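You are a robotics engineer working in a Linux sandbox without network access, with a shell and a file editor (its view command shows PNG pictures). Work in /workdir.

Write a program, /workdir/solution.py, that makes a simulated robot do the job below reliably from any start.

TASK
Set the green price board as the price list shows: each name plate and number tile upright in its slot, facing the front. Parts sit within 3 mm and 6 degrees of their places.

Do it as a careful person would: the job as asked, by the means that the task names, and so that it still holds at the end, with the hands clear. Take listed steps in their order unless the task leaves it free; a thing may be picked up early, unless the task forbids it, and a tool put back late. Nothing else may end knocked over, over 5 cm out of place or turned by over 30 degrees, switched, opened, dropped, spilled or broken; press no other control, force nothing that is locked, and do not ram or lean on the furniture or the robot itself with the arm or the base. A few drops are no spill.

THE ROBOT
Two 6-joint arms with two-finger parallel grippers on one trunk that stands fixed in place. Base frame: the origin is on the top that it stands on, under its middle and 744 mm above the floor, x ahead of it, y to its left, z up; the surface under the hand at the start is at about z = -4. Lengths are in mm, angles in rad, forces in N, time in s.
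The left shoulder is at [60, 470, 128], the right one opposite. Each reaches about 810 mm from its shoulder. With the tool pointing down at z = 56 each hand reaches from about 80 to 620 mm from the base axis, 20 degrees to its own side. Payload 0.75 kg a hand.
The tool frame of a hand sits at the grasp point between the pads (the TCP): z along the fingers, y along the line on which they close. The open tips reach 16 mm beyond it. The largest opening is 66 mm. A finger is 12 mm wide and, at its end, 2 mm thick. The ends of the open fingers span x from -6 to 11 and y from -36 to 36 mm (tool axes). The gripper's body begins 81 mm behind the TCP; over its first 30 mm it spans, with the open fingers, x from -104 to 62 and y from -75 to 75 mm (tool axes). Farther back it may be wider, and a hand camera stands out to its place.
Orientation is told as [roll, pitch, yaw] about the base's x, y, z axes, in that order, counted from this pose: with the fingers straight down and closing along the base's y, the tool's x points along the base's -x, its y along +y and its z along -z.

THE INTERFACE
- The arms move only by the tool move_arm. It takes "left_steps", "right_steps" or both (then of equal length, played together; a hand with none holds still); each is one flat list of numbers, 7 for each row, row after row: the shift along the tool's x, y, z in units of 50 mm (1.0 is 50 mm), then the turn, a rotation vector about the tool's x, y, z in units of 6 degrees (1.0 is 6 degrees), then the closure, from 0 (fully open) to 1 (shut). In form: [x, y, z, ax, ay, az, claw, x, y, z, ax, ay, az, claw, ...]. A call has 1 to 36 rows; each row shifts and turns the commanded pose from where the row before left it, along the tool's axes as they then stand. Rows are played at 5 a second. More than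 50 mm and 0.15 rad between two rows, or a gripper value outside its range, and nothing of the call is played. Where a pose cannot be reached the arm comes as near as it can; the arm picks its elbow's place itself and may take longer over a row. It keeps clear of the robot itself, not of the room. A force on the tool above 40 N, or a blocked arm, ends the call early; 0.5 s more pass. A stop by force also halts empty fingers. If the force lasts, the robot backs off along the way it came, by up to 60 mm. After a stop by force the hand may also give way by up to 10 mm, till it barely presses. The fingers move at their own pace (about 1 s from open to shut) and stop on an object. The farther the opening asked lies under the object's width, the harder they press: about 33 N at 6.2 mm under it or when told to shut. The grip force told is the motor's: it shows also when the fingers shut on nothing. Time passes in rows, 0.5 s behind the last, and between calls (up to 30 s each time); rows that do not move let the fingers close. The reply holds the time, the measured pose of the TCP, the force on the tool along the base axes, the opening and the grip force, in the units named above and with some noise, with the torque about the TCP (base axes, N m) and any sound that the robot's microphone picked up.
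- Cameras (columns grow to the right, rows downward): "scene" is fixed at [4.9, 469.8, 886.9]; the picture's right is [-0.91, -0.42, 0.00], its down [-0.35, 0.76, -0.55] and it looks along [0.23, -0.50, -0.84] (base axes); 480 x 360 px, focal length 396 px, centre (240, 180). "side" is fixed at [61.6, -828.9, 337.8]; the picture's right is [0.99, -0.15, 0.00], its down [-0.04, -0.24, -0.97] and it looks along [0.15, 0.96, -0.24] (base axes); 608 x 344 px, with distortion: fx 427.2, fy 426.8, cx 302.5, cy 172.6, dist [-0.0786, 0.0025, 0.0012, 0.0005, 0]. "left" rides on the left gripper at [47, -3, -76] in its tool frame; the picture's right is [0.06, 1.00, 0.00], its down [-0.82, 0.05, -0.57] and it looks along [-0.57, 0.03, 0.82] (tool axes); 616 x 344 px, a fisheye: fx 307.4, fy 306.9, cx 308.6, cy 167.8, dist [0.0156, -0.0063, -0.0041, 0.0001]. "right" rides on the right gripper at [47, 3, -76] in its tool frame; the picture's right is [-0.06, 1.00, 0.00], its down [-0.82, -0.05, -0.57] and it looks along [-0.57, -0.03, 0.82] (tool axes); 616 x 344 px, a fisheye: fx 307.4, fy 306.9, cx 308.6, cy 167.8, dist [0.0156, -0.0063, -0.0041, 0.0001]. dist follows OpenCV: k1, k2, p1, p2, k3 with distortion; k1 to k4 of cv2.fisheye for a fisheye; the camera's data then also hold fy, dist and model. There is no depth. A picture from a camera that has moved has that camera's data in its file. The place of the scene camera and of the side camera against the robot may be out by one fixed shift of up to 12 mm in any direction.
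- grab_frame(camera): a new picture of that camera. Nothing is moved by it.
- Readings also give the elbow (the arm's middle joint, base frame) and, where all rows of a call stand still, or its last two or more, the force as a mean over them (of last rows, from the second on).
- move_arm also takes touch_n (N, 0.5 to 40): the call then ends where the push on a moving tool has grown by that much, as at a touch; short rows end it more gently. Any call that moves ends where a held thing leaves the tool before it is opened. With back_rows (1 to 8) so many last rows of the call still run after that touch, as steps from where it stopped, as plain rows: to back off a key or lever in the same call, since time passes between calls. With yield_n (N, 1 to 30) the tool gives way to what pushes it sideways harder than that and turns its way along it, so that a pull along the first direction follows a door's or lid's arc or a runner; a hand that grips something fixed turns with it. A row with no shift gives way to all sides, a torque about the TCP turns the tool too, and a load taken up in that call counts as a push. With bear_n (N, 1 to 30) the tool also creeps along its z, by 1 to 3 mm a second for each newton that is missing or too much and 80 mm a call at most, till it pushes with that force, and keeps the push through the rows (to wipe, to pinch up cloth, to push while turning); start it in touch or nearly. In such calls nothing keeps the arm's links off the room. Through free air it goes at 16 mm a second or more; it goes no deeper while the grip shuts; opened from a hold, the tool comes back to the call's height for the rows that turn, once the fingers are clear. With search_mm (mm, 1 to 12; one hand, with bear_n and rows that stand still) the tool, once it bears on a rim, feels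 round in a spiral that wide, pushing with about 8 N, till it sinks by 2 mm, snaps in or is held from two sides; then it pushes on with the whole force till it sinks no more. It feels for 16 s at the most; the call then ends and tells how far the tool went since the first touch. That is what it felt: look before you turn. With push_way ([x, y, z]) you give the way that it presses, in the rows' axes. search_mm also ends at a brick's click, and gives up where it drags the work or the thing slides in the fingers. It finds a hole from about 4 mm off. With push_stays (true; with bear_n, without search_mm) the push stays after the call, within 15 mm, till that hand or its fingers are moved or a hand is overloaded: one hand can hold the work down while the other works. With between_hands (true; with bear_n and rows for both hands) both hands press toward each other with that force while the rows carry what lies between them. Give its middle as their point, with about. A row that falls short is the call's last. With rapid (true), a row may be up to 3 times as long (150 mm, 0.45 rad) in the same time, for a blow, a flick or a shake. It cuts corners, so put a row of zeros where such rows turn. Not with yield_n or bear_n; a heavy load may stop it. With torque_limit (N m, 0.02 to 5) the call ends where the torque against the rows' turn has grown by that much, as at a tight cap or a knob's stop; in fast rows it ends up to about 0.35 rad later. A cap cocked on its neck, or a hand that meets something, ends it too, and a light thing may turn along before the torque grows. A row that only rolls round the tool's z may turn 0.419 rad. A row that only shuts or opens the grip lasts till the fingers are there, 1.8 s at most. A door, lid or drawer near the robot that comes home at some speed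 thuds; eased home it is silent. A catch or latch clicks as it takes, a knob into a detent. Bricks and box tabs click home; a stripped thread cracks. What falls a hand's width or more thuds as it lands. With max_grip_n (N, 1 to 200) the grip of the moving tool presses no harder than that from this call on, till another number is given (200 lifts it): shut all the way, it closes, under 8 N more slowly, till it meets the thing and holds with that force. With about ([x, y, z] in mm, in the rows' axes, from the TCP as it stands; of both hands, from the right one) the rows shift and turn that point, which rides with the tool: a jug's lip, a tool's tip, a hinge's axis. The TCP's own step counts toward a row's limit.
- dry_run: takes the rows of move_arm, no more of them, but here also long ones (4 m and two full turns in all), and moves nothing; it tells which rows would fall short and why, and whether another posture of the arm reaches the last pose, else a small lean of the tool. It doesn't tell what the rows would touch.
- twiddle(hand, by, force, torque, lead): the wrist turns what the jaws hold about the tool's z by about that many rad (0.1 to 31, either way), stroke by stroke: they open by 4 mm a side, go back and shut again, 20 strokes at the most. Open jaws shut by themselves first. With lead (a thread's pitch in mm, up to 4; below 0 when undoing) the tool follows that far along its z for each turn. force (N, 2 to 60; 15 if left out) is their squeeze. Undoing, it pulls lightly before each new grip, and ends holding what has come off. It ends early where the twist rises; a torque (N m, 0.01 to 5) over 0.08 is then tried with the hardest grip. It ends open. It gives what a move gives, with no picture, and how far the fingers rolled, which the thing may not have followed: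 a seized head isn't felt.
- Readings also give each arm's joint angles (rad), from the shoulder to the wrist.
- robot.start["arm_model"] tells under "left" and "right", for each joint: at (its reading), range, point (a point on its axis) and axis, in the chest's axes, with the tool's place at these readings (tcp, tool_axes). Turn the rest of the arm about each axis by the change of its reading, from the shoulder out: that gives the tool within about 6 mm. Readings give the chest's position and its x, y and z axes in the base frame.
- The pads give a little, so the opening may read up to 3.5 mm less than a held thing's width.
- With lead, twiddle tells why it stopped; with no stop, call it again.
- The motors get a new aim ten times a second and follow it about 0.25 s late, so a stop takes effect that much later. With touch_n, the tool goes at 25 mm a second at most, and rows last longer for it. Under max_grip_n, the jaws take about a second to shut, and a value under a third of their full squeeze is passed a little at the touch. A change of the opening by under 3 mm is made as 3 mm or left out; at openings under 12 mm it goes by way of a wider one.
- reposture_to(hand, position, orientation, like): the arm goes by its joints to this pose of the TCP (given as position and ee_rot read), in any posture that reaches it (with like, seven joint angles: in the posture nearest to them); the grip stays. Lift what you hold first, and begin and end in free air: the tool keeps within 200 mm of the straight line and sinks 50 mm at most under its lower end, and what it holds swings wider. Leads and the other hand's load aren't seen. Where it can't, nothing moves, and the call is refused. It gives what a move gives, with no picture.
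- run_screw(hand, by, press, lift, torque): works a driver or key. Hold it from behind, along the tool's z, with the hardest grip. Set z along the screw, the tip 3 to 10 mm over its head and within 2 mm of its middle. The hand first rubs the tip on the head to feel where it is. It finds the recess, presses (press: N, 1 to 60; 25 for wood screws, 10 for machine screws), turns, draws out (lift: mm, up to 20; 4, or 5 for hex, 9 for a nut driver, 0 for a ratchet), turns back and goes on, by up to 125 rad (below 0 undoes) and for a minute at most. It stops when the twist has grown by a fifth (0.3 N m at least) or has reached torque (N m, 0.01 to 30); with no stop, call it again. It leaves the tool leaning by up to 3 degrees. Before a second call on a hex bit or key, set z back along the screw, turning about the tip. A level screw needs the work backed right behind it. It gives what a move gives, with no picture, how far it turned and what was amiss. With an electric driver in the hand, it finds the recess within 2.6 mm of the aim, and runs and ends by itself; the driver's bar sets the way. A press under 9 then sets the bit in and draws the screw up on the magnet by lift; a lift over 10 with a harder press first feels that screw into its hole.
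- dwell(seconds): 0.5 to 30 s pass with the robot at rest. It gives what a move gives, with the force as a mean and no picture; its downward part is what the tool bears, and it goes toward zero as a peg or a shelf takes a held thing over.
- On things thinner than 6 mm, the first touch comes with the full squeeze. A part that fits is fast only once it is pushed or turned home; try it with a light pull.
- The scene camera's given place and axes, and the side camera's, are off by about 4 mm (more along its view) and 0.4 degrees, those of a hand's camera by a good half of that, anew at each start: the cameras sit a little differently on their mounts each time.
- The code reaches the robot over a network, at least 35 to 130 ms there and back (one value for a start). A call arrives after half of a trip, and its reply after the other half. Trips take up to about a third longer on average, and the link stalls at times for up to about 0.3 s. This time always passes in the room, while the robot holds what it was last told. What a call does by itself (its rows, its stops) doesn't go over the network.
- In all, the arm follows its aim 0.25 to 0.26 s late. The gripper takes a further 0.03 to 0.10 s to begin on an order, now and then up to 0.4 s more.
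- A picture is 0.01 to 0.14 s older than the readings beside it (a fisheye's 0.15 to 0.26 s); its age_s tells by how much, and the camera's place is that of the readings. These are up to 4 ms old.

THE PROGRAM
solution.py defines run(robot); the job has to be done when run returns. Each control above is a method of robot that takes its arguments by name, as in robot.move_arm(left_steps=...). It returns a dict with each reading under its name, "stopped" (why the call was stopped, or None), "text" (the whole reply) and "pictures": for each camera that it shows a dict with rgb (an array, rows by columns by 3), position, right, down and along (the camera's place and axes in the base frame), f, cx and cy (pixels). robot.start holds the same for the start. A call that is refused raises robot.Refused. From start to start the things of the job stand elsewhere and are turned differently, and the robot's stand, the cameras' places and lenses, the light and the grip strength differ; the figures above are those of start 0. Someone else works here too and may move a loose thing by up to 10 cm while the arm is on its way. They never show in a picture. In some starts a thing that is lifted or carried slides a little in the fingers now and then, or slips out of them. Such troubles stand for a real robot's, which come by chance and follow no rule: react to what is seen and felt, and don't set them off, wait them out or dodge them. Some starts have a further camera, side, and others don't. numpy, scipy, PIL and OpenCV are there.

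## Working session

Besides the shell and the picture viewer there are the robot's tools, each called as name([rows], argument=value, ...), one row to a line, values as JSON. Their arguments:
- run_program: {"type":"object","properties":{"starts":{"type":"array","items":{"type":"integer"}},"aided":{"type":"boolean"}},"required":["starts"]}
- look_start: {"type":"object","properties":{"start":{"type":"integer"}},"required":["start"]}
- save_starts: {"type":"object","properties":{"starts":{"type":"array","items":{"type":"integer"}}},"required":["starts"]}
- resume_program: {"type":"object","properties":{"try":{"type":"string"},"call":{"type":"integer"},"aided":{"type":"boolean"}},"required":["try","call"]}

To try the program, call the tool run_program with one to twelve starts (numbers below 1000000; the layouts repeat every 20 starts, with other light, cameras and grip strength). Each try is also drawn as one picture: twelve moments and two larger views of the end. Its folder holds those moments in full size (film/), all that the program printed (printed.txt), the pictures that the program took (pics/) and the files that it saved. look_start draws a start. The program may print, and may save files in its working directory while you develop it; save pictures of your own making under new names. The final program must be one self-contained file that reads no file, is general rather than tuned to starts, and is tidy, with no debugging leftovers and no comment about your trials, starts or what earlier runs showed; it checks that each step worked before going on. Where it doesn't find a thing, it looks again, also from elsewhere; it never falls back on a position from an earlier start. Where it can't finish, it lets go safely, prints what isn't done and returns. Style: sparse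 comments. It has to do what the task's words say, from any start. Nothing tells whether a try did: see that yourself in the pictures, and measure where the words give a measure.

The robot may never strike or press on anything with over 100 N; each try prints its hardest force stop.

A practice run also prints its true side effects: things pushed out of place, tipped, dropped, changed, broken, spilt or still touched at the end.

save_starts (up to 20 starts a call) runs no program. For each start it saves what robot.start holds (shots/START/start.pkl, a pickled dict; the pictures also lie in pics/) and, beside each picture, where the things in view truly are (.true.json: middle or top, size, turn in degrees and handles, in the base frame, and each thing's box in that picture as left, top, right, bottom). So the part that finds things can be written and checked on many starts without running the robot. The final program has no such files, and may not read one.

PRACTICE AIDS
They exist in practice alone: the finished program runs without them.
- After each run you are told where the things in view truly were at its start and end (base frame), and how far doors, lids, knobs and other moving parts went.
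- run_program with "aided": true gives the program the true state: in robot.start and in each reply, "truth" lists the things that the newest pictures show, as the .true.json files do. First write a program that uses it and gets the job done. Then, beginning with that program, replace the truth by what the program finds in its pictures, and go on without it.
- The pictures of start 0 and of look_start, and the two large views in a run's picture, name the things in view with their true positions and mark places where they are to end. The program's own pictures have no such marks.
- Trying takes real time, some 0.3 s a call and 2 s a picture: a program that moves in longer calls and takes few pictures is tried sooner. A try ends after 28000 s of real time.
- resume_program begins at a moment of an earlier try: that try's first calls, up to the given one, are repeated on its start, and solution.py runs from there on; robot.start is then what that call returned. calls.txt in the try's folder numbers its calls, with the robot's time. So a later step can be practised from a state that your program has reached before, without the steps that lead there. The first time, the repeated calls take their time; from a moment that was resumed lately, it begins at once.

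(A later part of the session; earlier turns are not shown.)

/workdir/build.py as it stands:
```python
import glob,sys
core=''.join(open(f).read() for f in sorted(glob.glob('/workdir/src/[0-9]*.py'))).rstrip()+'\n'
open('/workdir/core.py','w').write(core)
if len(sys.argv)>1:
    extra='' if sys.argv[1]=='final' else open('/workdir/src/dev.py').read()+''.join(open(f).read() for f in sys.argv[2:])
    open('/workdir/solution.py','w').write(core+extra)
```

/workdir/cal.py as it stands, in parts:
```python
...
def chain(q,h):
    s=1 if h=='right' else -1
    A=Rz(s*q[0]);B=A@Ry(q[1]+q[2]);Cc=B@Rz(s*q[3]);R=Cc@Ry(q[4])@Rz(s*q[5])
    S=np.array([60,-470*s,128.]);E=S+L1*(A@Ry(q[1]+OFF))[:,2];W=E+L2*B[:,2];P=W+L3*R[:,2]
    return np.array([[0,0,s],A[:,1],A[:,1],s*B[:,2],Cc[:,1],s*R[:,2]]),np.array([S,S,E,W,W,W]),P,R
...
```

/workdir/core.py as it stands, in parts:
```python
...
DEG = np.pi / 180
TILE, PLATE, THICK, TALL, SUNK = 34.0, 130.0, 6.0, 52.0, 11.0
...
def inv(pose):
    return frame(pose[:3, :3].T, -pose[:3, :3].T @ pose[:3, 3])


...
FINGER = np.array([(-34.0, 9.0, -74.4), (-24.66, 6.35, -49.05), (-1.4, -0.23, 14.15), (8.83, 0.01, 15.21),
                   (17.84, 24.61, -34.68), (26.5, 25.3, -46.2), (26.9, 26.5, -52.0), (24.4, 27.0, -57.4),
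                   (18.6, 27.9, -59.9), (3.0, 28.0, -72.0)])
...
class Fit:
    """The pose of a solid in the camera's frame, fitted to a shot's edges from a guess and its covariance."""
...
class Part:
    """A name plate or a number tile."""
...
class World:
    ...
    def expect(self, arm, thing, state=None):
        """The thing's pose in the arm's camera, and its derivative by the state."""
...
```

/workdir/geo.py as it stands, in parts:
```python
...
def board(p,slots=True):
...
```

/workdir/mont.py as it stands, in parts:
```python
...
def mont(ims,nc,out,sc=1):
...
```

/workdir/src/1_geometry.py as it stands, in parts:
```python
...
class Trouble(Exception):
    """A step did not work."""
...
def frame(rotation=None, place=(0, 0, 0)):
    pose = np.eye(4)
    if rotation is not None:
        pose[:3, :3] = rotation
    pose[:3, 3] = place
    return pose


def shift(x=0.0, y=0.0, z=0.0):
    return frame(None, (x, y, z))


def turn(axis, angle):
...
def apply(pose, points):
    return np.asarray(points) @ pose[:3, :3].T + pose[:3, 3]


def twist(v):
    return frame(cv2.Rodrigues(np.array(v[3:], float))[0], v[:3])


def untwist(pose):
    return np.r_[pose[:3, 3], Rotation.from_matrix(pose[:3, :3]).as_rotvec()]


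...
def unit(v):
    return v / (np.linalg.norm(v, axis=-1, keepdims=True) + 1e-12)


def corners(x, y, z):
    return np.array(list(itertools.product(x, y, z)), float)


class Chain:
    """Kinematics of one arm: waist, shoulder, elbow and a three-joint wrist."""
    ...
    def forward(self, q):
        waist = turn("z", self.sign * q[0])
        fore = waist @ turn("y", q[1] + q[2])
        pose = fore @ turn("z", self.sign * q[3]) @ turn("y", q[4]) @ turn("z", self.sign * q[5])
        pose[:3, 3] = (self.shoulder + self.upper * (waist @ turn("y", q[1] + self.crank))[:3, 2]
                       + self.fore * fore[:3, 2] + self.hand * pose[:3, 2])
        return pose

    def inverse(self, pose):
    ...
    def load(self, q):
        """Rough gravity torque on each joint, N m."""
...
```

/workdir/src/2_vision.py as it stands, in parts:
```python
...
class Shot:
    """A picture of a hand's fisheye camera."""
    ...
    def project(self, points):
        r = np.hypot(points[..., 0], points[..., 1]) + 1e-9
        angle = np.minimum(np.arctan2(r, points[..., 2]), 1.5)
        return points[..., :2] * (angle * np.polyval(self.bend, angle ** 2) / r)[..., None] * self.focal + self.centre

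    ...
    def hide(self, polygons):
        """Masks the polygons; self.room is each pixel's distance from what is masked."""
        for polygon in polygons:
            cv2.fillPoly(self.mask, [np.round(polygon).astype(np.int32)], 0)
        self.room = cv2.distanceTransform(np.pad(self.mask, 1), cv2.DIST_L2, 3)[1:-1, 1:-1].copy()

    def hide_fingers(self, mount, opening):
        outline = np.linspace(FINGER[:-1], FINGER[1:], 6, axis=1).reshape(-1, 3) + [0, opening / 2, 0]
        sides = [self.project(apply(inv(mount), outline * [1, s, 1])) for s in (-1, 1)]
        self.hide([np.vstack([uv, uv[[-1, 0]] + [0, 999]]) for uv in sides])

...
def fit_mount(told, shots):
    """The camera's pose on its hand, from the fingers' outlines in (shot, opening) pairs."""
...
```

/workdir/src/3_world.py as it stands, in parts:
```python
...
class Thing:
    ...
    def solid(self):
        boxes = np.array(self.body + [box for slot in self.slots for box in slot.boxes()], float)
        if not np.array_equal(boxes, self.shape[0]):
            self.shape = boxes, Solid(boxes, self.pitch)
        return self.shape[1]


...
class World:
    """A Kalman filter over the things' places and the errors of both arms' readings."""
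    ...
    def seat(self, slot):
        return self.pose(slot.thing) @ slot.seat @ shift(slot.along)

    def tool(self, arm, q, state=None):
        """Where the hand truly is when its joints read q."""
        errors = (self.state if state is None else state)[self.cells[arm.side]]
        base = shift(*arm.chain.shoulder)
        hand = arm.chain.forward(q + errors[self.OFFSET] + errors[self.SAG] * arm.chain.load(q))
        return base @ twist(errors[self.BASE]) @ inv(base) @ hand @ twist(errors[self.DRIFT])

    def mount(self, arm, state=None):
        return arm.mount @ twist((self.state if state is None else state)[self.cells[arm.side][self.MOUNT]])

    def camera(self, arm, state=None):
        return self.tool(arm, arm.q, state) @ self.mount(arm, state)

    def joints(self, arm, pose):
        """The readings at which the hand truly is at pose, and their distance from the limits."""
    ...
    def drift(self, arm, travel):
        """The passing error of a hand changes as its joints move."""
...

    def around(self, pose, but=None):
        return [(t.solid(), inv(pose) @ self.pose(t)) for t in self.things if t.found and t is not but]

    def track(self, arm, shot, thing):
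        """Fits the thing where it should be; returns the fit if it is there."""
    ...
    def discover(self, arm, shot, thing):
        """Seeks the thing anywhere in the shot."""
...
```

View /workdir/v/m.png

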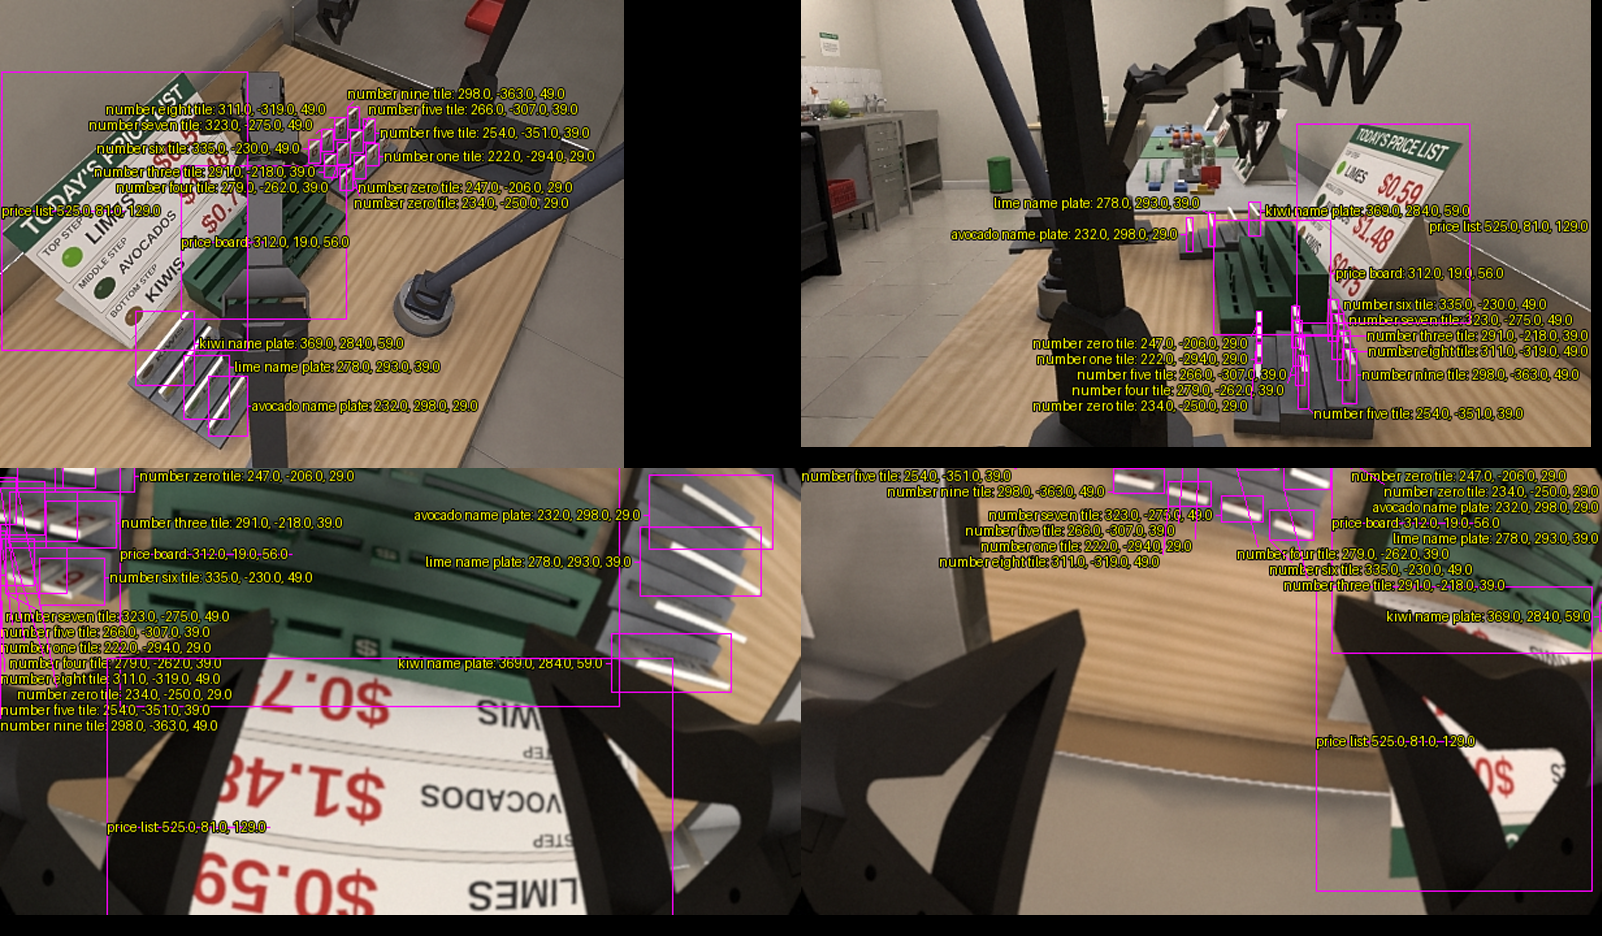

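```bash
cd /workdir && df -h . | tail -1 && du -sh runs shots && free -g | head -2 && python3 -c "
import pickle,cv2,numpy as np
L=pickle.load(open('runs/004_start1/log.pkl','rb'))
for i,f in((0,'000_left'),(2,'002_left')):
    a=L[i][3]['pictures']['left']['rgb'];b=cv2.imread('runs/004_start1/pics/%s.png'%f)[...,::-1];print(abs(a.astype(int)-b).max(), [k for k in L[i][3]['pictures']['left']])
print(L[2][3]['taken'],L[2][3]['text'])
"; cat runs/004_start1/calls.txt | cut -c1-150 | head -12; cat runs/004_start1/printed.txt | cut -c1-600; cat mont.py; python3 - <<'E'
import pickle,json,glob,numpy as np
for s in range(20):
    st=pickle.load(open(f'/workdir/shots/{s}/start.pkl','rb'))
    tr={}
    for f in glob.glob(f'/workdir/shots/{s}/pics/*.true.json'):
        d=json.load(open(f)); d=d if isinstance(d,list) else d['things']
        for t in d: tr[t['name']]=t
    o=[]
    for n in('price board','avocado name plate','number zero tile','number two tile','price list'):
        t=tr.get(n); o.append('-' if not t else f"{t['centre'][0]:.0f},{t['centre'][1]:.0f},{t['yaw']:.0f}")
    print(s,np.round(st['left_position']),np.round(st['right_position']),o,'side' in st['pictures'])
print(list(tr))
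E
```

```text
/dev/vda        252G  1.8G   80G   3% /
315M	runs
70M	shots
               total        used        free      shared  buff/cache   available
Mem:               3           0           3           0           0           3
0 ['position', 'right', 'down', 'along', 'f', 'cx', 'cy', 'fy', 'dist', 'model', 'age_s', 'rgb']
0 ['position', 'right', 'down', 'along', 'f', 'cx', 'cy', 'fy', 'dist', 'model', 'age_s', 'rgb']
 taken
1 3.0 s move_arm
2 3.2 s grab_frame
3 5.2 s move_arm
4 5.3 s grab_frame
5 8.0 s move_arm
6 8.1 s grab_frame
7 9.9 s move_arm
8 10.0 s grab_frame
9 13.9 s move_arm
10 14.0 s grab_frame
11 16.6 s move_arm
12 16.7 s grab_frame
import cv2,numpy as np,sys
def mont(ims,nc,out,sc=1):
    ims=[cv2.imread(i) if isinstance(i,str) else i for i in ims]
    ims=[cv2.cvtColor(i,cv2.COLOR_GRAY2BGR) if i.ndim==2 else i for i in ims]
    if sc!=1: ims=[cv2.resize(i,None,fx=sc,fy=sc,interpolation=cv2.INTER_CUBIC if sc>1 else cv2.INTER_AREA) for i in ims]
    h=max(i.shape[0] for i in ims);w=max(i.shape[1] for i in ims)
    nr=(len(ims)+nc-1)//nc
    M=np.zeros((nr*h,nc*w,3),np.uint8)
    for k,i in enumerate(ims):
        M[k//nc*h:k//nc*h+i.shape[0],k%nc*w:k%nc*w+i.shape[1]]=i
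    cv2.imwrite(out,M)
if __name__=='__main__':
    mont(sys.argv[4:],int(sys.argv[2]),sys.argv[1],float(sys.argv[3]))
0 [290.  18. 235.] [ 306. -286.  334.] ['312,19,-99', '232,298,-96', '234,-250,-106', '-', '525,81,-96'] True
1 [283.  65. 270.] [ 286. -209.  318.] ['268,47,-109', '244,351,-78', '98,-233,-84', '-', '512,-39,-95'] True
2 [346.  76. 237.] [ 274. -225.  307.] ['306,15,-105', '354,342,-94', '318,-253,-102', '298,-343,-102', '-'] True
3 [349.  64. 231.] [ 349. -231.  254.] ['261,46,-87', '176,372,-113', '318,-231,-101', '-', '527,115,-92'] True
4 [347.  73. 238.] [ 290. -203.  270.] ['280,62,-75', '241,412,-114', '290,-213,-104', '-', '538,88,-96'] True
5 [289.  32. 237.] [ 314. -277.  280.] ['305,6,-95', '183,312,-93', '329,-328,-75', '-', '-'] True
6 [289.  35. 262.] [ 414. -376.  258.] ['401,8,-88', '222,267,-49', '319,-320,-71', '350,-407,-71', '-'] True
7 [344.  88. 232.] [ 302. -186.  272.] ['290,75,-86', '230,414,-115', '237,-204,-89', '-', '-'] True
8 [396. 469. 256.] [ 368. -450.  260.] ['307,-20,-90', '140,250,-93', '275,-316,-115', '237,-400,-115', '-'] True
9 [343.  86. 239.] [ 310. -171.  239.] ['246,67,-78', '246,388,-74', '263,-209,-84', '-', '-'] True
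10 [345.  82. 236.] [ 280. -218.  295.] ['311,38,-92', '275,316,-65', '320,-286,-88', '-', '575,88,-101'] True
11 [340. 101. 237.] [ 306. -179.  290.] ['345,79,-53', '231,391,-97', '277,-240,-71', '-', '-'] True
12 [331. 126. 236.] [ 291. -203.  309.] ['366,72,-79', '187,398,-106', '340,-250,-79', '-', '-'] True
13 [349.  59. 238.] [ 302. -186.  290.] ['324,28,-89', '208,310,-59', '121,-208,-84', '-', '577,-18,-88'] True
14 [291.   7. 237.] [ 340. -308.  239.] ['303,13,-100', '248,335,-91', '346,-324,-86', '354,-415,-86', '-'] True
15 [339. 104. 236.] [ 346. -234.  238.] ['304,65,93', '224,363,-88', '220,-225,-94', '-', '498,42,-89'] True
16 [345.  80. 231.] [ 311. -170.  267.] ['313,82,-94', '240,351,-82', '268,-189,-117', '-', '534,21,-86'] True
17 [350.  59. 236.] [ 304. -289.  332.] ['291,41,-82', '207,346,-86', '205,-255,-90', '-', '530,101,-86'] True
18 [349.  60. 239.] [ 303. -184.  296.] ['370,57,-85', '327,396,-114', '218,-274,-88', '-', '-'] True
19 [290.  21. 238.] [ 346. -307.  240.] ['348,34,-107', '333,334,-69', '260,-255,-104', '-', '-'] True
['price board', 'kiwi name plate', 'number zero tile', 'number seven tile', 'number five tile', 'avocado name plate', 'number one tile', 'number four tile', 'number eight tile', 'lime name plate', 'number nine tile', 'number six tile', 'number three tile', 'tile holder']
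```

```bash
cd /workdir && cat > src/4_arm.py <<'E'
# ---------------------------------------------------------------- the arms

WIDE, NARROW = 66.0, 22.0
DOWN = frame(np.diag([-1.0, 1.0, -1.0]))


def hand_points(opening):
    fingers = np.linspace(FINGER[:-1], FINGER[1:], 4).reshape(-1, 3) + [0, opening / 2, 0]
    body = corners(np.linspace(-104, 62, 9), np.linspace(-75, 75, 8), [-81])
    return np.vstack([fingers, fingers * [1, -1, 1], body, corners([35, 65], [-20, 0, 20], [-66])])


class Dropped(Trouble):
    """The held part has left the fingers."""


class Arm:
    """One arm with its camera. Its moves make up for the play of the joints."""

    def __init__(self, robot, side, world):
        self.robot, self.side, self.world = robot, side, world
        self.outward = 1 if side == "left" else -1
        self.chain = Chain(robot.start["arm_model"][side], np.array(robot.start["chest position"]))
        self.note(robot.start)
        self.aim, self.gap, self.pictured = self.reading, WIDE, self.q
        self.mount = inv(self.reading) @ Shot(robot.start["pictures"][side]).told_pose
        self.part = self.hold = self.blank = None
        # How far each joint's command leads it when it moves down and up.
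        self.lead = np.array([[-0.004, -0.025, -0.013, -0.004, -0.008, -0.004],
                              [0.004, 0.012, 0.013, 0.004, 0.008, 0.004]])

    def note(self, reply):
        turned = Rotation.from_euler("xyz", reply[f"{self.side}_ee_rot"]).as_matrix()
        self.reading = frame(turned, reply[f"{self.side}_position"]) @ DOWN
        self.q = self.chain.inverse(self.reading)
        self.opening = reply[f"{self.side}_opening"]

    def pose(self):
        return self.world.tool(self, self.q)

    def rows(self, poses):
        rows, last = [], self.aim
        for pose in poses:
            step = untwist(inv(last) @ pose)
            n = 1 + int(max(np.linalg.norm(step[:3]) / 48, np.linalg.norm(step[3:]) / 0.145))
            for k in range(n):
                part = untwist(inv(twist(step * k / n)) @ twist(step * (k + 1) / n))
                rows.append([*(part[:3] / 50), *(part[3:] / DEG / 6), 1 - self.gap / WIDE])
            last = pose
        return np.array(rows)

    def play(self, poses):
        rows = self.rows(poses)
        self.aim = poses[-1]
        for k in range(0, len(rows), 36):
            reply = self.robot.move_arm(**{f"{self.side}_steps": rows[k:k + 36].ravel().tolist()})
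            self.note(reply)
            fault = reply["stopped"] or next((key for key in reply if "out of reach" in key), None)
            if fault:
                self.aim = self.reading
                raise Trouble(f"{self.side} arm: {fault}")

    def reaches(self, poses):
        rows, last = [], self.aim
        for pose in (self.chain.forward(self.world.joints(self, pose)[0]) for pose in poses):
            step = untwist(inv(last) @ pose)
            rows += [*(step[:3] / 50).tolist(), *(step[3:] / DEG / 6).tolist(), 0.0]
            last = pose
        return not any("fall short" in key for key in self.robot.dry_run(**{f"{self.side}_steps": rows}))

    def set_gap(self, gap):
        self.gap = gap
        self.play([self.aim] * 2)

    def steer(self, targets, pause=1):
        """Brings the joints' readings through the targets, and learns by how much they trail."""
        start, every = self.q, np.arange(6)
        order, at, way, orders = self.chain.inverse(self.aim), self.q, np.full(6, -1), []
        for target in targets:
            moves = abs(target - at) > 0.0009
            way, at = np.where(moves, target > at, way), np.where(moves, target, at)
            order = np.where(moves, target + self.lead[way, every], order)
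            order = np.clip(order, self.chain.limits[:, 0] + 0.005, self.chain.limits[:, 1] - 0.005)
            orders.append(self.chain.forward(order))
        self.play(orders + orders[-1:] * pause)
        change = np.where(way >= 0, order - self.q - self.lead[way, every], 0)
        self.lead[way, every] += change
        self.lead[1] = np.maximum(self.lead[1], self.lead[0] + 0.003)

    def glide(self, poses, stride=32.0):
        """Moves through true poses, easing in and out."""
        poses, path = [self.pose(), *poses], [self.q]
        for a, b in zip(poses, poses[1:]):
            step = untwist(inv(a) @ b)
            n = 1 + int(np.linalg.norm(step[:3]) / 10)
            path += [self.world.joints(self, a @ twist(step * (k + 1) / n))[0] for k in range(n)]
        path = np.array(path)
        places = np.array([self.chain.forward(q)[:3, 3] for q in path])
        steps = np.maximum(np.linalg.norm(np.diff(places, axis=0), axis=1), 250 * abs(np.diff(path, axis=0)).max(1))
        gone = np.r_[0, np.cumsum(steps + 1e-6)]
        marks = gone[-1] * np.sin(np.linspace(0, np.pi / 2, 3 + int(1.57 * gone[-1] / stride))[1:]) ** 2
        self.steer(np.column_stack([np.interp(marks, gone, joint) for joint in path.T]))

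    def miss(self, goal, point=(0, 0, 0)):
        return apply(goal, point) - apply(self.pose(), point)

    def settle(self, goal, point=(0, 0, 0), within=0.7):
        for _ in range(4):
            if np.linalg.norm(self.miss(goal, point) * [1, 1, 0.4]) < within:
                break
            self.steer([self.world.joints(self, goal)[0]])

    def outline(self):
        points = hand_points(max(self.gap, self.opening))
        if self.part:
            half = self.part.width / 2
            points = np.vstack([points, apply(self.hold, corners(np.linspace(-half, half, 8), [0], [0]))])
        return points

    def route(self, goal):
        """True poses from here to the goal: up, across above everything, and down."""
        start, end, points = self.pose(), self.world.joints(self, goal)[0], self.outline()
        hub = self.chain.shoulder[:2]
        nearest = min(np.linalg.norm(start[:2, 3] - hub), np.linalg.norm(goal[:2, 3] - hub), 250)
        count = 2 + int(max(np.linalg.norm(goal[:3, 3] - start[:3, 3]) / 15, abs(end - self.q).max() / 0.08))
        across, heights = [], []
        for share in np.linspace(0, 1, count):
            pose = self.world.tool(self, self.q + share * (end - self.q))
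            pose[:3, 3] = start[:3, 3] + share * (goal[:3, 3] - start[:3, 3])
            pose[:2, 3] = hub + unit(pose[:2, 3] - hub) * max(np.linalg.norm(pose[:2, 3] - hub), nearest)
            across.append(pose)
            heights.append(pose[2, 3] + max(0.0, 20 - self.world.headroom(apply(pose, points), 14)))
        heights = ndimage.maximum_filter1d(heights, 3, mode="nearest")
        heights = np.minimum(np.maximum.accumulate(heights), np.maximum.accumulate(heights[::-1])[::-1])
        return [shift(z=height - pose[2, 3]) @ pose for pose, height in zip(across, heights)] + [goal]

    def travel(self, goal):
        self.glide(self.route(goal))

    def station(self, x, y, z, yaw=0.0, lean=0.0):
        """A pose on the arm's own side, with the fingers down."""
        return shift(x, self.outward * y, z) @ turn("z", self.outward * yaw * DEG) @ turn("y", -lean * DEG) @ DOWN

    def park(self):
        rest = self.station(300, 520, 290, 10, -15)
        if np.linalg.norm(self.miss(rest)) > 40:
            self.travel(rest)

    def snap(self):
        return Shot(self.robot.grab_frame(camera=self.side)["pictures"][self.side])

    def calibrate(self):
        """Finds how the camera sits on the hand, from its view of the fingers."""
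        shots = []
        for gap in (12.0, WIDE):
            self.set_gap(gap)
            shots.append((self.snap(), self.opening))
        self.mount, quality = fit_mount(self.mount, shots)
        self.blank = shots[-1][0]
        self.blank.hide_fingers(self.mount, self.opening)
        return quality

    def shoot(self):
        shot = self.snap()
        shot.hide_fingers(self.mount, self.opening)
        self.world.drift(self, abs(self.q - self.pictured).sum())
        self.pictured = self.q
        return shot


E
python3 - <<'E'
import re
p='/workdir/src/3_world.py';s=open(p).read()
s=s.replace('''    def around(self, pose, but=None):''','''    def headroom(self, points, margin):
        """How far the points could sink before one comes upon a thing, widened by the margin."""
        tops = np.zeros(len(points))
        for thing in self.things:
            if not thing.found:
                tops = np.maximum(tops, 265 * (points[:, 0] > 420) if thing is self.sheet else 135)
                continue
            x, y = apply(thing.tilt @ inv(self.pose(thing)), points).T[:2, :, None]
            if thing is self.sheet:
                tall = np.clip(264 - (abs(y - 97) - margin - 10) * 1.43, 0, 264) * (abs(x) < 220 + margin)
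            else:
                low, high = thing.solid().low - margin, thing.solid().high + margin
                tall = (high[:, 2] - margin) * ((x > low[:, 0]) & (x < high[:, 0]) & (y > low[:, 1]) & (y < high[:, 1]))
            tops = np.maximum(tops, tall.max(1))
        return (points[:, 2] - self.level - tops).min()

    def around(self, pose, but=None):''')
open(p,'w').write(s)
E
cat > src/5_task.py <<'E'
# ---------------------------------------------------------------- the job

PAD = np.array([4.0, 0.0, 10.0])
# Hand poses (x, y, z, yaw, lean) from which the table is searched.
LOOKOUTS = [(210, 340, 320, 0, -10), (200, 110, 300, -10, 0), (260, 90, 300, -10, 15), (120, 230, 300, -10, -10),
            (300, 300, 320, -20, 5), (130, 90, 300, -10, -8), (300, 40, 300, -25, 20), (250, 450, 320, -45, 0)]


def grip_pose(way, lean, along):
    """The hand's pose on a part: fingers on its faces, the camera to its left (way 1) or right (-1)."""
    return (shift(-way * along, 0, TALL - 14) @ turn("z", (1 - way) * np.pi / 2) @ DOWN
            @ turn("y", -lean * DEG) @ shift(*-PAD))


class Job:
    def __init__(self, robot):
        self.world = World()
        self.arms = [Arm(robot, side, self.world) for side in ("left", "right")]

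    def use(self, arm):
        for other in self.arms:
            if other is not arm:
                other.park()

    def ease(self, arm, pose):
        """How comfortably the arm holds a pose; below zero it cannot."""
        q, leeway = self.world.joints(arm, pose)
        near = apply(pose, np.vstack([hand_points(WIDE), [0, 0, -200]]))[:, :2]
        return min(leeway - 0.08, (np.linalg.norm(near - arm.chain.shoulder[:2], axis=1).min() - 45) / 200,
                   (np.linalg.norm(near, axis=1).min() - 45) / 100)

    def survey(self):
        for arm in self.arms:
            arm.glide([shift(z=max(0.0, 280 - arm.pose()[2, 3])) @ arm.pose()])
            arm.park()
            arm.calibrate()
        world = self.world
        for lookout, arm in itertools.product(LOOKOUTS, self.arms):
            if all(thing.found for thing in world.things):
                return
            self.use(arm)
            arm.travel(arm.station(*lookout))
            shot = arm.shoot()
            for thing in sorted(world.things, key=lambda t: not t.found):
                if thing.found:
                    world.track(arm, shot, thing)
                else:
                    world.discover(arm, shot, thing)
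        missing = [thing.name for thing in world.things if not thing.found]
        if missing:
            raise Trouble("not found: " + ", ".join(missing))

    def plan(self, source, target):
        """The arm and the grip that suit both slots best."""
        seats, plans = [self.world.seat(slot) for slot in (source, target)], []
        along = max(0.0, source.part.width / 2 - 28)
        for arm, way, lean in itertools.product(self.arms, (1, -1), range(-40, 41, 5)):
            grip = grip_pose(way, lean, along)
            poses = [shift(z=z) @ seat @ grip for seat in seats for z in (0, 75)]
            ease = min(self.ease(arm, pose) for pose in poses)
            roll = max(abs(self.world.joints(arm, pose)[0][5]) for pose in poses)
            if ease > 0:
                plans.append((min(ease, 0.5) - 0.01 * abs(lean - 5) - 0.03 * roll, arm, grip, poses))
        for _, arm, grip, poses in sorted(plans, key=lambda plan: -plan[0])[:12]:
            if arm.reaches(poses):
                return arm, grip
        raise Trouble("out of reach")

    def look(self, arm, thing):
        shot = arm.shoot()
        if arm.part:
            view = inv(self.world.mount(arm)) @ arm.hold
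            box = arm.part.box
            outline = corners(np.linspace(box[0] - 2, box[1] + 2, 6), box[2:4] * 1.3, box[4:6])
            shot.hide([cv2.convexHull(shot.project(apply(view, outline)).astype(np.float32))[:, 0]])
        fit = self.world.track(arm, shot, thing)
        if not fit:
            raise Trouble(f"the {thing.name} is not where it was")
        return fit

    def take(self, arm, slot, grip):
        def above(height):
            return shift(z=height) @ self.world.seat(slot) @ grip

        arm.gap = WIDE
        arm.travel(above(75))
        self.look(arm, slot.thing)
        arm.gap = NARROW
        arm.glide([above(28)], 15)
        self.look(arm, slot.thing)
        arm.glide([above(22), above(0)], 12)
        arm.settle(above(0), PAD)
        arm.set_gap(0.0)
        hold = inv(arm.pose()) @ self.world.seat(slot)
        off = untwist(hold @ grip)
        arm.part, arm.hold, slot.part = slot.part, twist(off * [1, 0, 1, 0, 1, 0]) @ inv(grip), None
        arm.glide([shift(z=25) @ arm.pose()], 8)

    def put(self, arm, slot):
        def above(height):
            return shift(z=height) @ self.world.seat(slot) @ inv(arm.hold)

        arm.travel(above(70))
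        self.look(arm, slot.thing)
        arm.glide([above(55), above(SUNK + 12)], 14)
        arm.settle(above(SUNK + 12), arm.hold[:3, 3])
        self.look(arm, slot.thing)
        arm.glide([above(SUNK + 4)], 6)
        arm.settle(above(SUNK + 4), arm.hold[:3, 3])
        self.look(arm, slot.thing)
        arm.settle(above(SUNK + 3), arm.hold[:3, 3])
        arm.glide([above(0)], 4)
        self.look(arm, slot.thing)
        arm.set_gap(18.0)
        arm.part, slot.part = None, arm.part
        arm.glide([shift(z=35) @ arm.pose()], 12)
        self.look(arm, slot.thing)

    def move(self, source, target):
        arm, grip = self.plan(source, target)
        self.use(arm)
        self.take(arm, source, grip)
        self.put(arm, target)


E
cat > src/dev.py <<'E'


# ================================================================ DEV HARNESS
import pickle, time, traceback
np.set_printoptions(suppress=True, precision=1, linewidth=170)
LOG, NOTES, JOB = [], [], []


def dbg(*a):
    NOTES.append(f"[{len(LOG) - 1}] " + " ".join(str(x) for x in a))


class Spy:
    def __init__(self, robot):
        self.r, self.start, self.Refused = robot, robot.start, robot.Refused
        LOG.append(("start", {}, robot.start, None))

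    def __getattr__(self, name):
        def call(**k):
            reply = getattr(self.r, name)(**k)
            slim = dict(reply)
            slim["pictures"] = {c: {a: b for a, b in p.items() if a != "rgb"} for c, p in reply.get("pictures", {}).items()}
            state = None
            if JOB:
                w = JOB[0].world
                state = dict(x=w.state.copy(), P=w.doubt.copy() if name == "grab_frame" else None,
                             cells={getattr(t, "name", t): c for t, c in w.cells.items()},
                             filled={t.name: [s.part.width if s.part else 0 for s in t.slots] for t in w.things},
                             arms={a.side: dict(aim=a.aim, q=a.q, mount=a.mount, hold=a.hold, lead=a.lead.copy(), opening=a.opening,
                                                part=a.part.width if a.part else 0) for a in JOB[0].arms})
            LOG.append((name, k, slim, state))
            odd = [f"{a}: {b}" for a, b in reply.items() if not (a.startswith(("left_", "right_", "chest")) or "joints allow" in a
                   or a in ("text", "time_s", "truth", "pictures", "taken") or b is None)]
            if odd:
                dbg(name, str(odd)[:400])
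            return reply
        return call


def traced(cls, name, show):
    plain = getattr(cls, name)

    def wrapped(self, *a, **k):
        out = plain(self, *a, **k)
        text = show(self, out, *a, **k)
        if text:
            dbg(name, text)
        return out
    setattr(cls, name, wrapped)


def show_fit(w, f, arm, shot, t, *a, **k):
    return f"{arm.side} {t.name} " + (f"q{f.quality:.2f} s{f.support:.0f} {w.state[w.cells[t]] * [1, 1, 1 / DEG]} z{w.level:.1f}" if f else "-")


traced(World, "track", show_fit)
traced(World, "discover", show_fit)
traced(Arm, "calibrate", lambda a, q: f"{a.side} {q} {a.mount[:3, 3]}")
traced(Arm, "settle", lambda a, _, goal, point=(0, 0, 0), *r, **k: f"{a.miss(goal, point)}")
traced(Arm, "glide", lambda a, _, poses, *r, **k: f"{a.side} to {poses[-1][:3, 3]} miss {a.miss(poses[-1])} F{np.array(LOG[-1][2][a.side + '_contact_force'])} o{a.opening}")


def run(robot):
    t0 = time.process_time()
    try:
        JOB.append(Job(Spy(robot)))
        dev_main(JOB[0])
    except Exception:
        print(traceback.format_exc()[-900:])
    finally:
        pickle.dump(LOG, open("log.pkl", "wb"))
        open("notes.txt", "w").write("\n".join(NOTES) + "\n")
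        print("calls", len(LOG), "cpu", round(time.process_time() - t0))
E
cat > src/x1.py <<'E'


def dev_main(job):
    job.survey()
    w = job.world
    B = w.board.slots
    for s, t in ((6, 3), (9, 2), (0, 1), (10, 7), (5, 6), (2, 5), (11, 11), (7, 10), (1, 9)):
        dbg("MOVE", s, t)
        job.move(w.tiles.slots[s], B[t])
    for s, t in ((3, 0), (0, 4), (1, 8)):
        dbg("MOVE", s, t)
        job.move(w.plates.slots[s], B[t])
    job.use(None)
E
python3 build.py dev src/x1.py && python3 -c "import solution"
```

```text
(no output)
```

run_program(starts=[0], aided=true)

```text
start 0: the program ran to its end; ended at 68 s after 28 calls; force stops 0; side effects: none; picture: runs/005_start0/film.png
truly, at the start (base frame, mm): price board middle [312.0, 19.0, 56.0], turned -99.0 degrees; kiwi name plate middle [369.0, 284.0, 59.0], turned -96.0 degrees; number zero tile middle [247.0, -206.0, 29.0], turned -106.0 degrees; number seven tile middle [323.0, -275.0, 49.0], turned -106.0 degrees; number five tile middle [266.0, -307.0, 39.0], turned -106.0 degrees; avocado name plate middle [232.0, 298.0, 29.0], turned -96.0 degrees; number one tile middle [222.0, -294.0, 29.0], turned -106.0 degrees; number four tile middle [279.0, -262.0, 39.0], turned -106.0 degrees; number eight tile middle [311.0, -319.0, 49.0], turned -106.0 degrees; lime name plate middle [278.0, 293.0, 39.0], turned -96.0 degrees; number zero tile middle [234.0, -250.0, 29.0], turned -106.0 degrees; number five tile middle [254.0, -351.0, 39.0], turned -106.0 degrees; number nine tile middle [298.0, -363.0, 49.0], turned -106.0 degrees; price list middle [525.0, 81.0, 129.0], turned -96.0 degrees; number six tile middle [335.0, -230.0, 49.0], turned -106.0 degrees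; number three tile middle [291.0, -218.0, 39.0], turned -106.0 degrees
truly, at the end (base frame, mm): price board middle [312.0, 19.0, 56.0], turned -99.0 degrees; kiwi name plate middle [369.0, 284.0, 59.0], turned -96.0 degrees; number zero tile middle [247.0, -206.0, 29.0], turned -106.0 degrees; number seven tile middle [323.0, -275.0, 49.0], turned -106.0 degrees; number five tile middle [266.0, -307.0, 39.0], turned -106.0 degrees; avocado name plate middle [232.0, 298.0, 29.0], turned -96.0 degrees; number one tile middle [222.0, -294.0, 29.0], turned -106.0 degrees; number four tile middle [279.0, -262.0, 39.0], turned -106.0 degrees; number eight tile middle [311.0, -319.0, 49.0], turned -106.0 degrees; lime name plate middle [278.0, 293.0, 39.0], turned -96.0 degrees; number zero tile middle [234.0, -250.0, 29.0], turned -106.0 degrees; number five tile middle [254.0, -351.0, 39.0], turned -106.0 degrees; number nine tile middle [298.0, -363.0, 49.0], turned -106.0 degrees; tile holder middle [272.0, -285.0, 15.0], turned -106.0 degrees; number two tile middle [210.0, -339.0, 29.0], turned -106.0 degrees; number three tile middle [291.0, -218.0, 39.0], turned -106.0 degrees
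Traceback (most recent call last):
  File "solution.py", line 993, in run
    dev_main(JOB[0])
    ~~~~~~~~^^^^^^^^
  File "solution.py", line 1008, in dev_main
    job.move(w.tiles.slots[s], B[t])
    ~~~~~~~~^^^^^^^^^^^^^^^^^^^^^^^^
  File "solution.py", line 925, in move
    self.take(arm, source, grip)
    ~~~~~~~~~^^^^^^^^^^^^^^^^^^^
  File "solution.py", line 893, in take
    self.look(arm, slot.thing)
    ~~~~~~~~~^^^^^^^^^^^^^^^^^
  File "solution.py", line 881, in look
    raise Trouble(f"the {thing.name} is not where it was")
<run_path>.Trouble: the tile holder is not where it was

calls 29 cpu 9
```

```bash
cd /workdir && cat runs/005_start0/notes.txt; ls runs/005_start0/pics | grep png; python3 mont.py v/m.png 3 1 $(ls runs/005_start0/pics/*.png | tail -9)
```

```text
[1] glide left to [289.5  18.5 280. ] miss [  6.2 -12.8  32.1] F[ 1.1 -2.4 -0.8] o65.9
[2] glide left to [300. 520. 290.] miss [ 5.2 -3.6  6.1] F[-1.5 -0.7 -1.9] o65.9
[6] calibrate left 0.9635416666666666 [ 49.3  -2.9 -74.7]
[7] glide right to [ 305.7 -285.8  333.6] miss [-0.2  0.1  0. ] F[-1.  -0.9 -0.8] o65.9
[8] glide right to [ 300. -520.  290.] miss [2.2 3.2 0.2] F[2.  0.1 2.2] o65.9
[12] calibrate right 0.9270833333333334 [ 46.6   1.6 -77. ]
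[13] glide left to [210. 340. 320.] miss [ 4.8  0.3 -0.6] F[ 1.8 -1.3  3. ] o65.9
[14] discover left price board q0.84 s294 [ 308.8   12.  -100.6] z-4.7
[14] discover left tile holder -
[14] discover left plate holder q0.90 s245 [296.3 285.4 -97.5] z-4.6
[14] discover left price list -
[15] glide left to [300. 520. 290.] miss [1.5 2.6 2.9] F[-2.  -0.8 -0.8] o65.9
[16] glide right to [ 210. -340.  320.] miss [ 2.8 -1.8 -0.5] F[1.3 1.3 2.5] o65.9
[17] track right price board q0.98 s128 [308.7  13.6 -99.6] z-4.7
[17] track right plate holder -
[17] discover right tile holder q0.72 s203 [ 261.2 -290.5 -106.5] z-4.5
[17] discover right price list -
[18] glide right to [ 300. -520.  290.] miss [ 0.5 -1.2  2.7] F[-1.4  1.  -0.7] o65.9
[19] glide left to [200. 110. 300.] miss [ 6.8  0.2 -3. ] F[-0.7  4.  -1.5] o65.9
[20] track left price board q0.94 s670 [306.8  12.8 -99.7] z-5.0
[20] track left tile holder q0.97 s151 [ 263.7 -291.6 -106.3] z-5.0
[20] track left plate holder q0.87 s230 [297.6 287.1 -96.5] z-4.8
[20] discover left price list -
[21] glide left to [300. 520. 290.] miss [-2.4  2.4  3. ] F[-0.2 -0.7 -0.6] o65.9
[22] glide right to [ 200. -110.  300.] miss [ 3.7 -1.5 -1.6] F[-1.1 -4.5 -2.3] o65.9
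[23] track right price board q0.92 s598 [309.8  16.1 -99.2] z-5.0
[23] track right tile holder q0.90 s278 [ 267.4 -289.1 -105.9] z-5.2
[23] track right plate holder q0.97 s79 [298.7 288.5 -96.3] z-5.2
[23] discover right price list q0.77 s140 [471.8  80.2 -95.3] z-5.2
[23] MOVE 6 3
[24] dry_run ['every row is in reach: ']
[25] glide right to [ 262.7 -308.   135.1] miss [ 2.6 -4.  -2.1] F[0.9 1.3 3.5] o65.9
[26] track right tile holder q0.63 s271 [ 268.4 -288.4 -105.9] z-5.4
[27] glide right to [ 263.  -307.5   88. ] miss [-0.6 -0.6 -2.2] F[0.2 0.4 1.8] o22.3
[28] track right tile holder -
000_left.png
000_right.png
000_scene.png
000_side.png
005_left.png
007_left.png
012_right.png
014_right.png
017_left.png
021_right.png
026_left.png
031_right.png
035_right.png
037_right.png
```

View /workdir/v/m.png

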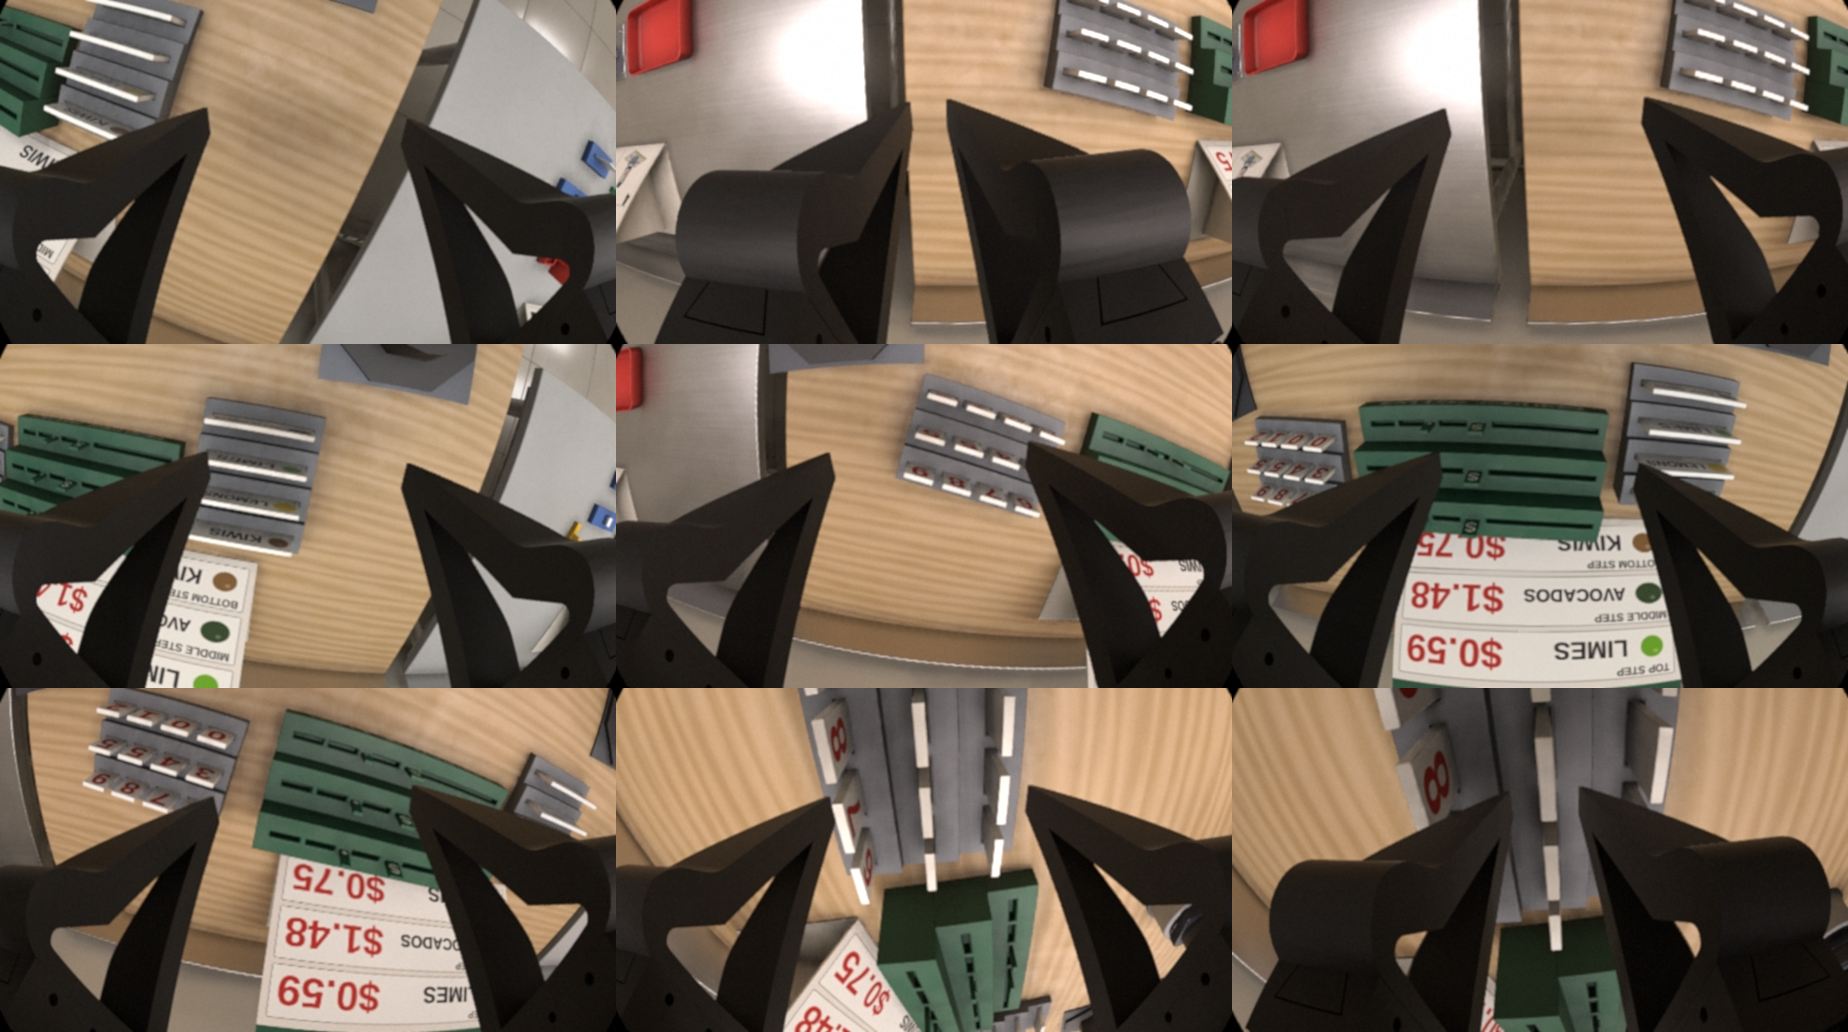

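```bash
cd /workdir && cat > rp.py <<'E'
"""Replay helpers: L=load('005_start0'); w,a,sh=scene(L,i)"""
import pickle,glob,sys,cv2,numpy as np
from core import *
import core
from mont import mont
np.set_printoptions(suppress=True,precision=2,linewidth=170)
class R: pass
def load(name):
    d=glob.glob(f'/workdir/runs/{name}')[0]
    L=pickle.load(open(d+'/log.pkl','rb'))
    fs=[f for f in sorted(glob.glob(d+'/pics/*.png'),key=lambda f:int(f.split('/')[-1].split('_')[0])) if '/000_' not in f]
    for e,f in zip([e for e in L if e[0]=='grab_frame'],fs): e[2]['file']=f
    return L
def pics(L): return [i for i,e in enumerate(L) if e[0]=='grab_frame']
def picture(e):
    p=dict(e[2]['pictures'][e[1]['camera']]);p['rgb']=cv2.imread(e[2]['file'])[...,::-1];return p
def state(L,i):
    st=L[i][3];w=World();w.state=st['x'].copy();w.doubt=None if st['P'] is None else st['P'].copy()
    for t in w.things:
        if t.name in st['cells']: w.cells[t]=st['cells'][t.name];t.found=True
        for s,f in zip(t.slots,st['filled'][t.name]): s.part=Part(f) if f else None
    r=R();r.start=L[0][2];arms={}
    for h,d in st['arms'].items():
        a=Arm(r,h,w);a.__dict__.update(d);a.part=Part(d['part']) if d['part'] else None;arms[h]=a
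    return w,arms
def scene(L,i):
    w,arms=state(L,i);a=arms[L[i][1]['camera']]
    sh=Shot(picture(L[i]));sh.hide_fingers(a.mount,a.opening)
    prev=[j for j in pics(L) if j<i and L[j][1]['camera']==a.side]
    w.drift(a,abs(a.q-L[prev[-1]][3]['arms'][a.side]['q']).sum() if prev else 9)
    return w,a,sh
def draw(sh,fits,sc=2,gain=1):
    im=cv2.resize((255*(sh.rgb[...,::-1]/255)**(1/gain)).astype(np.uint8),None,fx=sc,fy=sc,interpolation=cv2.INTER_CUBIC)
    for f in fits:
        if f is None or not hasattr(f,'agree') or len(f.agree)!=len(f.edges.marks): continue
        for p,ok in zip(sh.project(apply(f.view,f.edges.marks)),f.agree):
            cv2.circle(im,tuple(np.round(((p+.5)*sc-.5)*8).astype(int)),8,(0,255,0) if ok else (0,0,255),-1,cv2.LINE_AA,3)
    return im
def truth(L,i):
    tr={}
    for e in L[:i+1]:
        for t in e[2].get('truth') or []: tr[t['name']]=t
    return tr
def rawfit(w,a,sh,t):
    view,jac=w.expect(a,t);return Fit(sh,t.solid(),view,2*jac@w.doubt@jac.T,w.around(w.pose(t),t))
E
python3 - <<'E'
from rp import *
L=load('005_start0');ims=[]
for i in (26,28):
    w,a,sh=scene(L,i);f=rawfit(w,a,sh,w.tiles);print(f.quality);ims.append(draw(sh,[f],3)[:850,450:1400])
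mont(ims,2,'v/m.png')
E
```

```text
0.6300865496374828
0.5982975447599621
```

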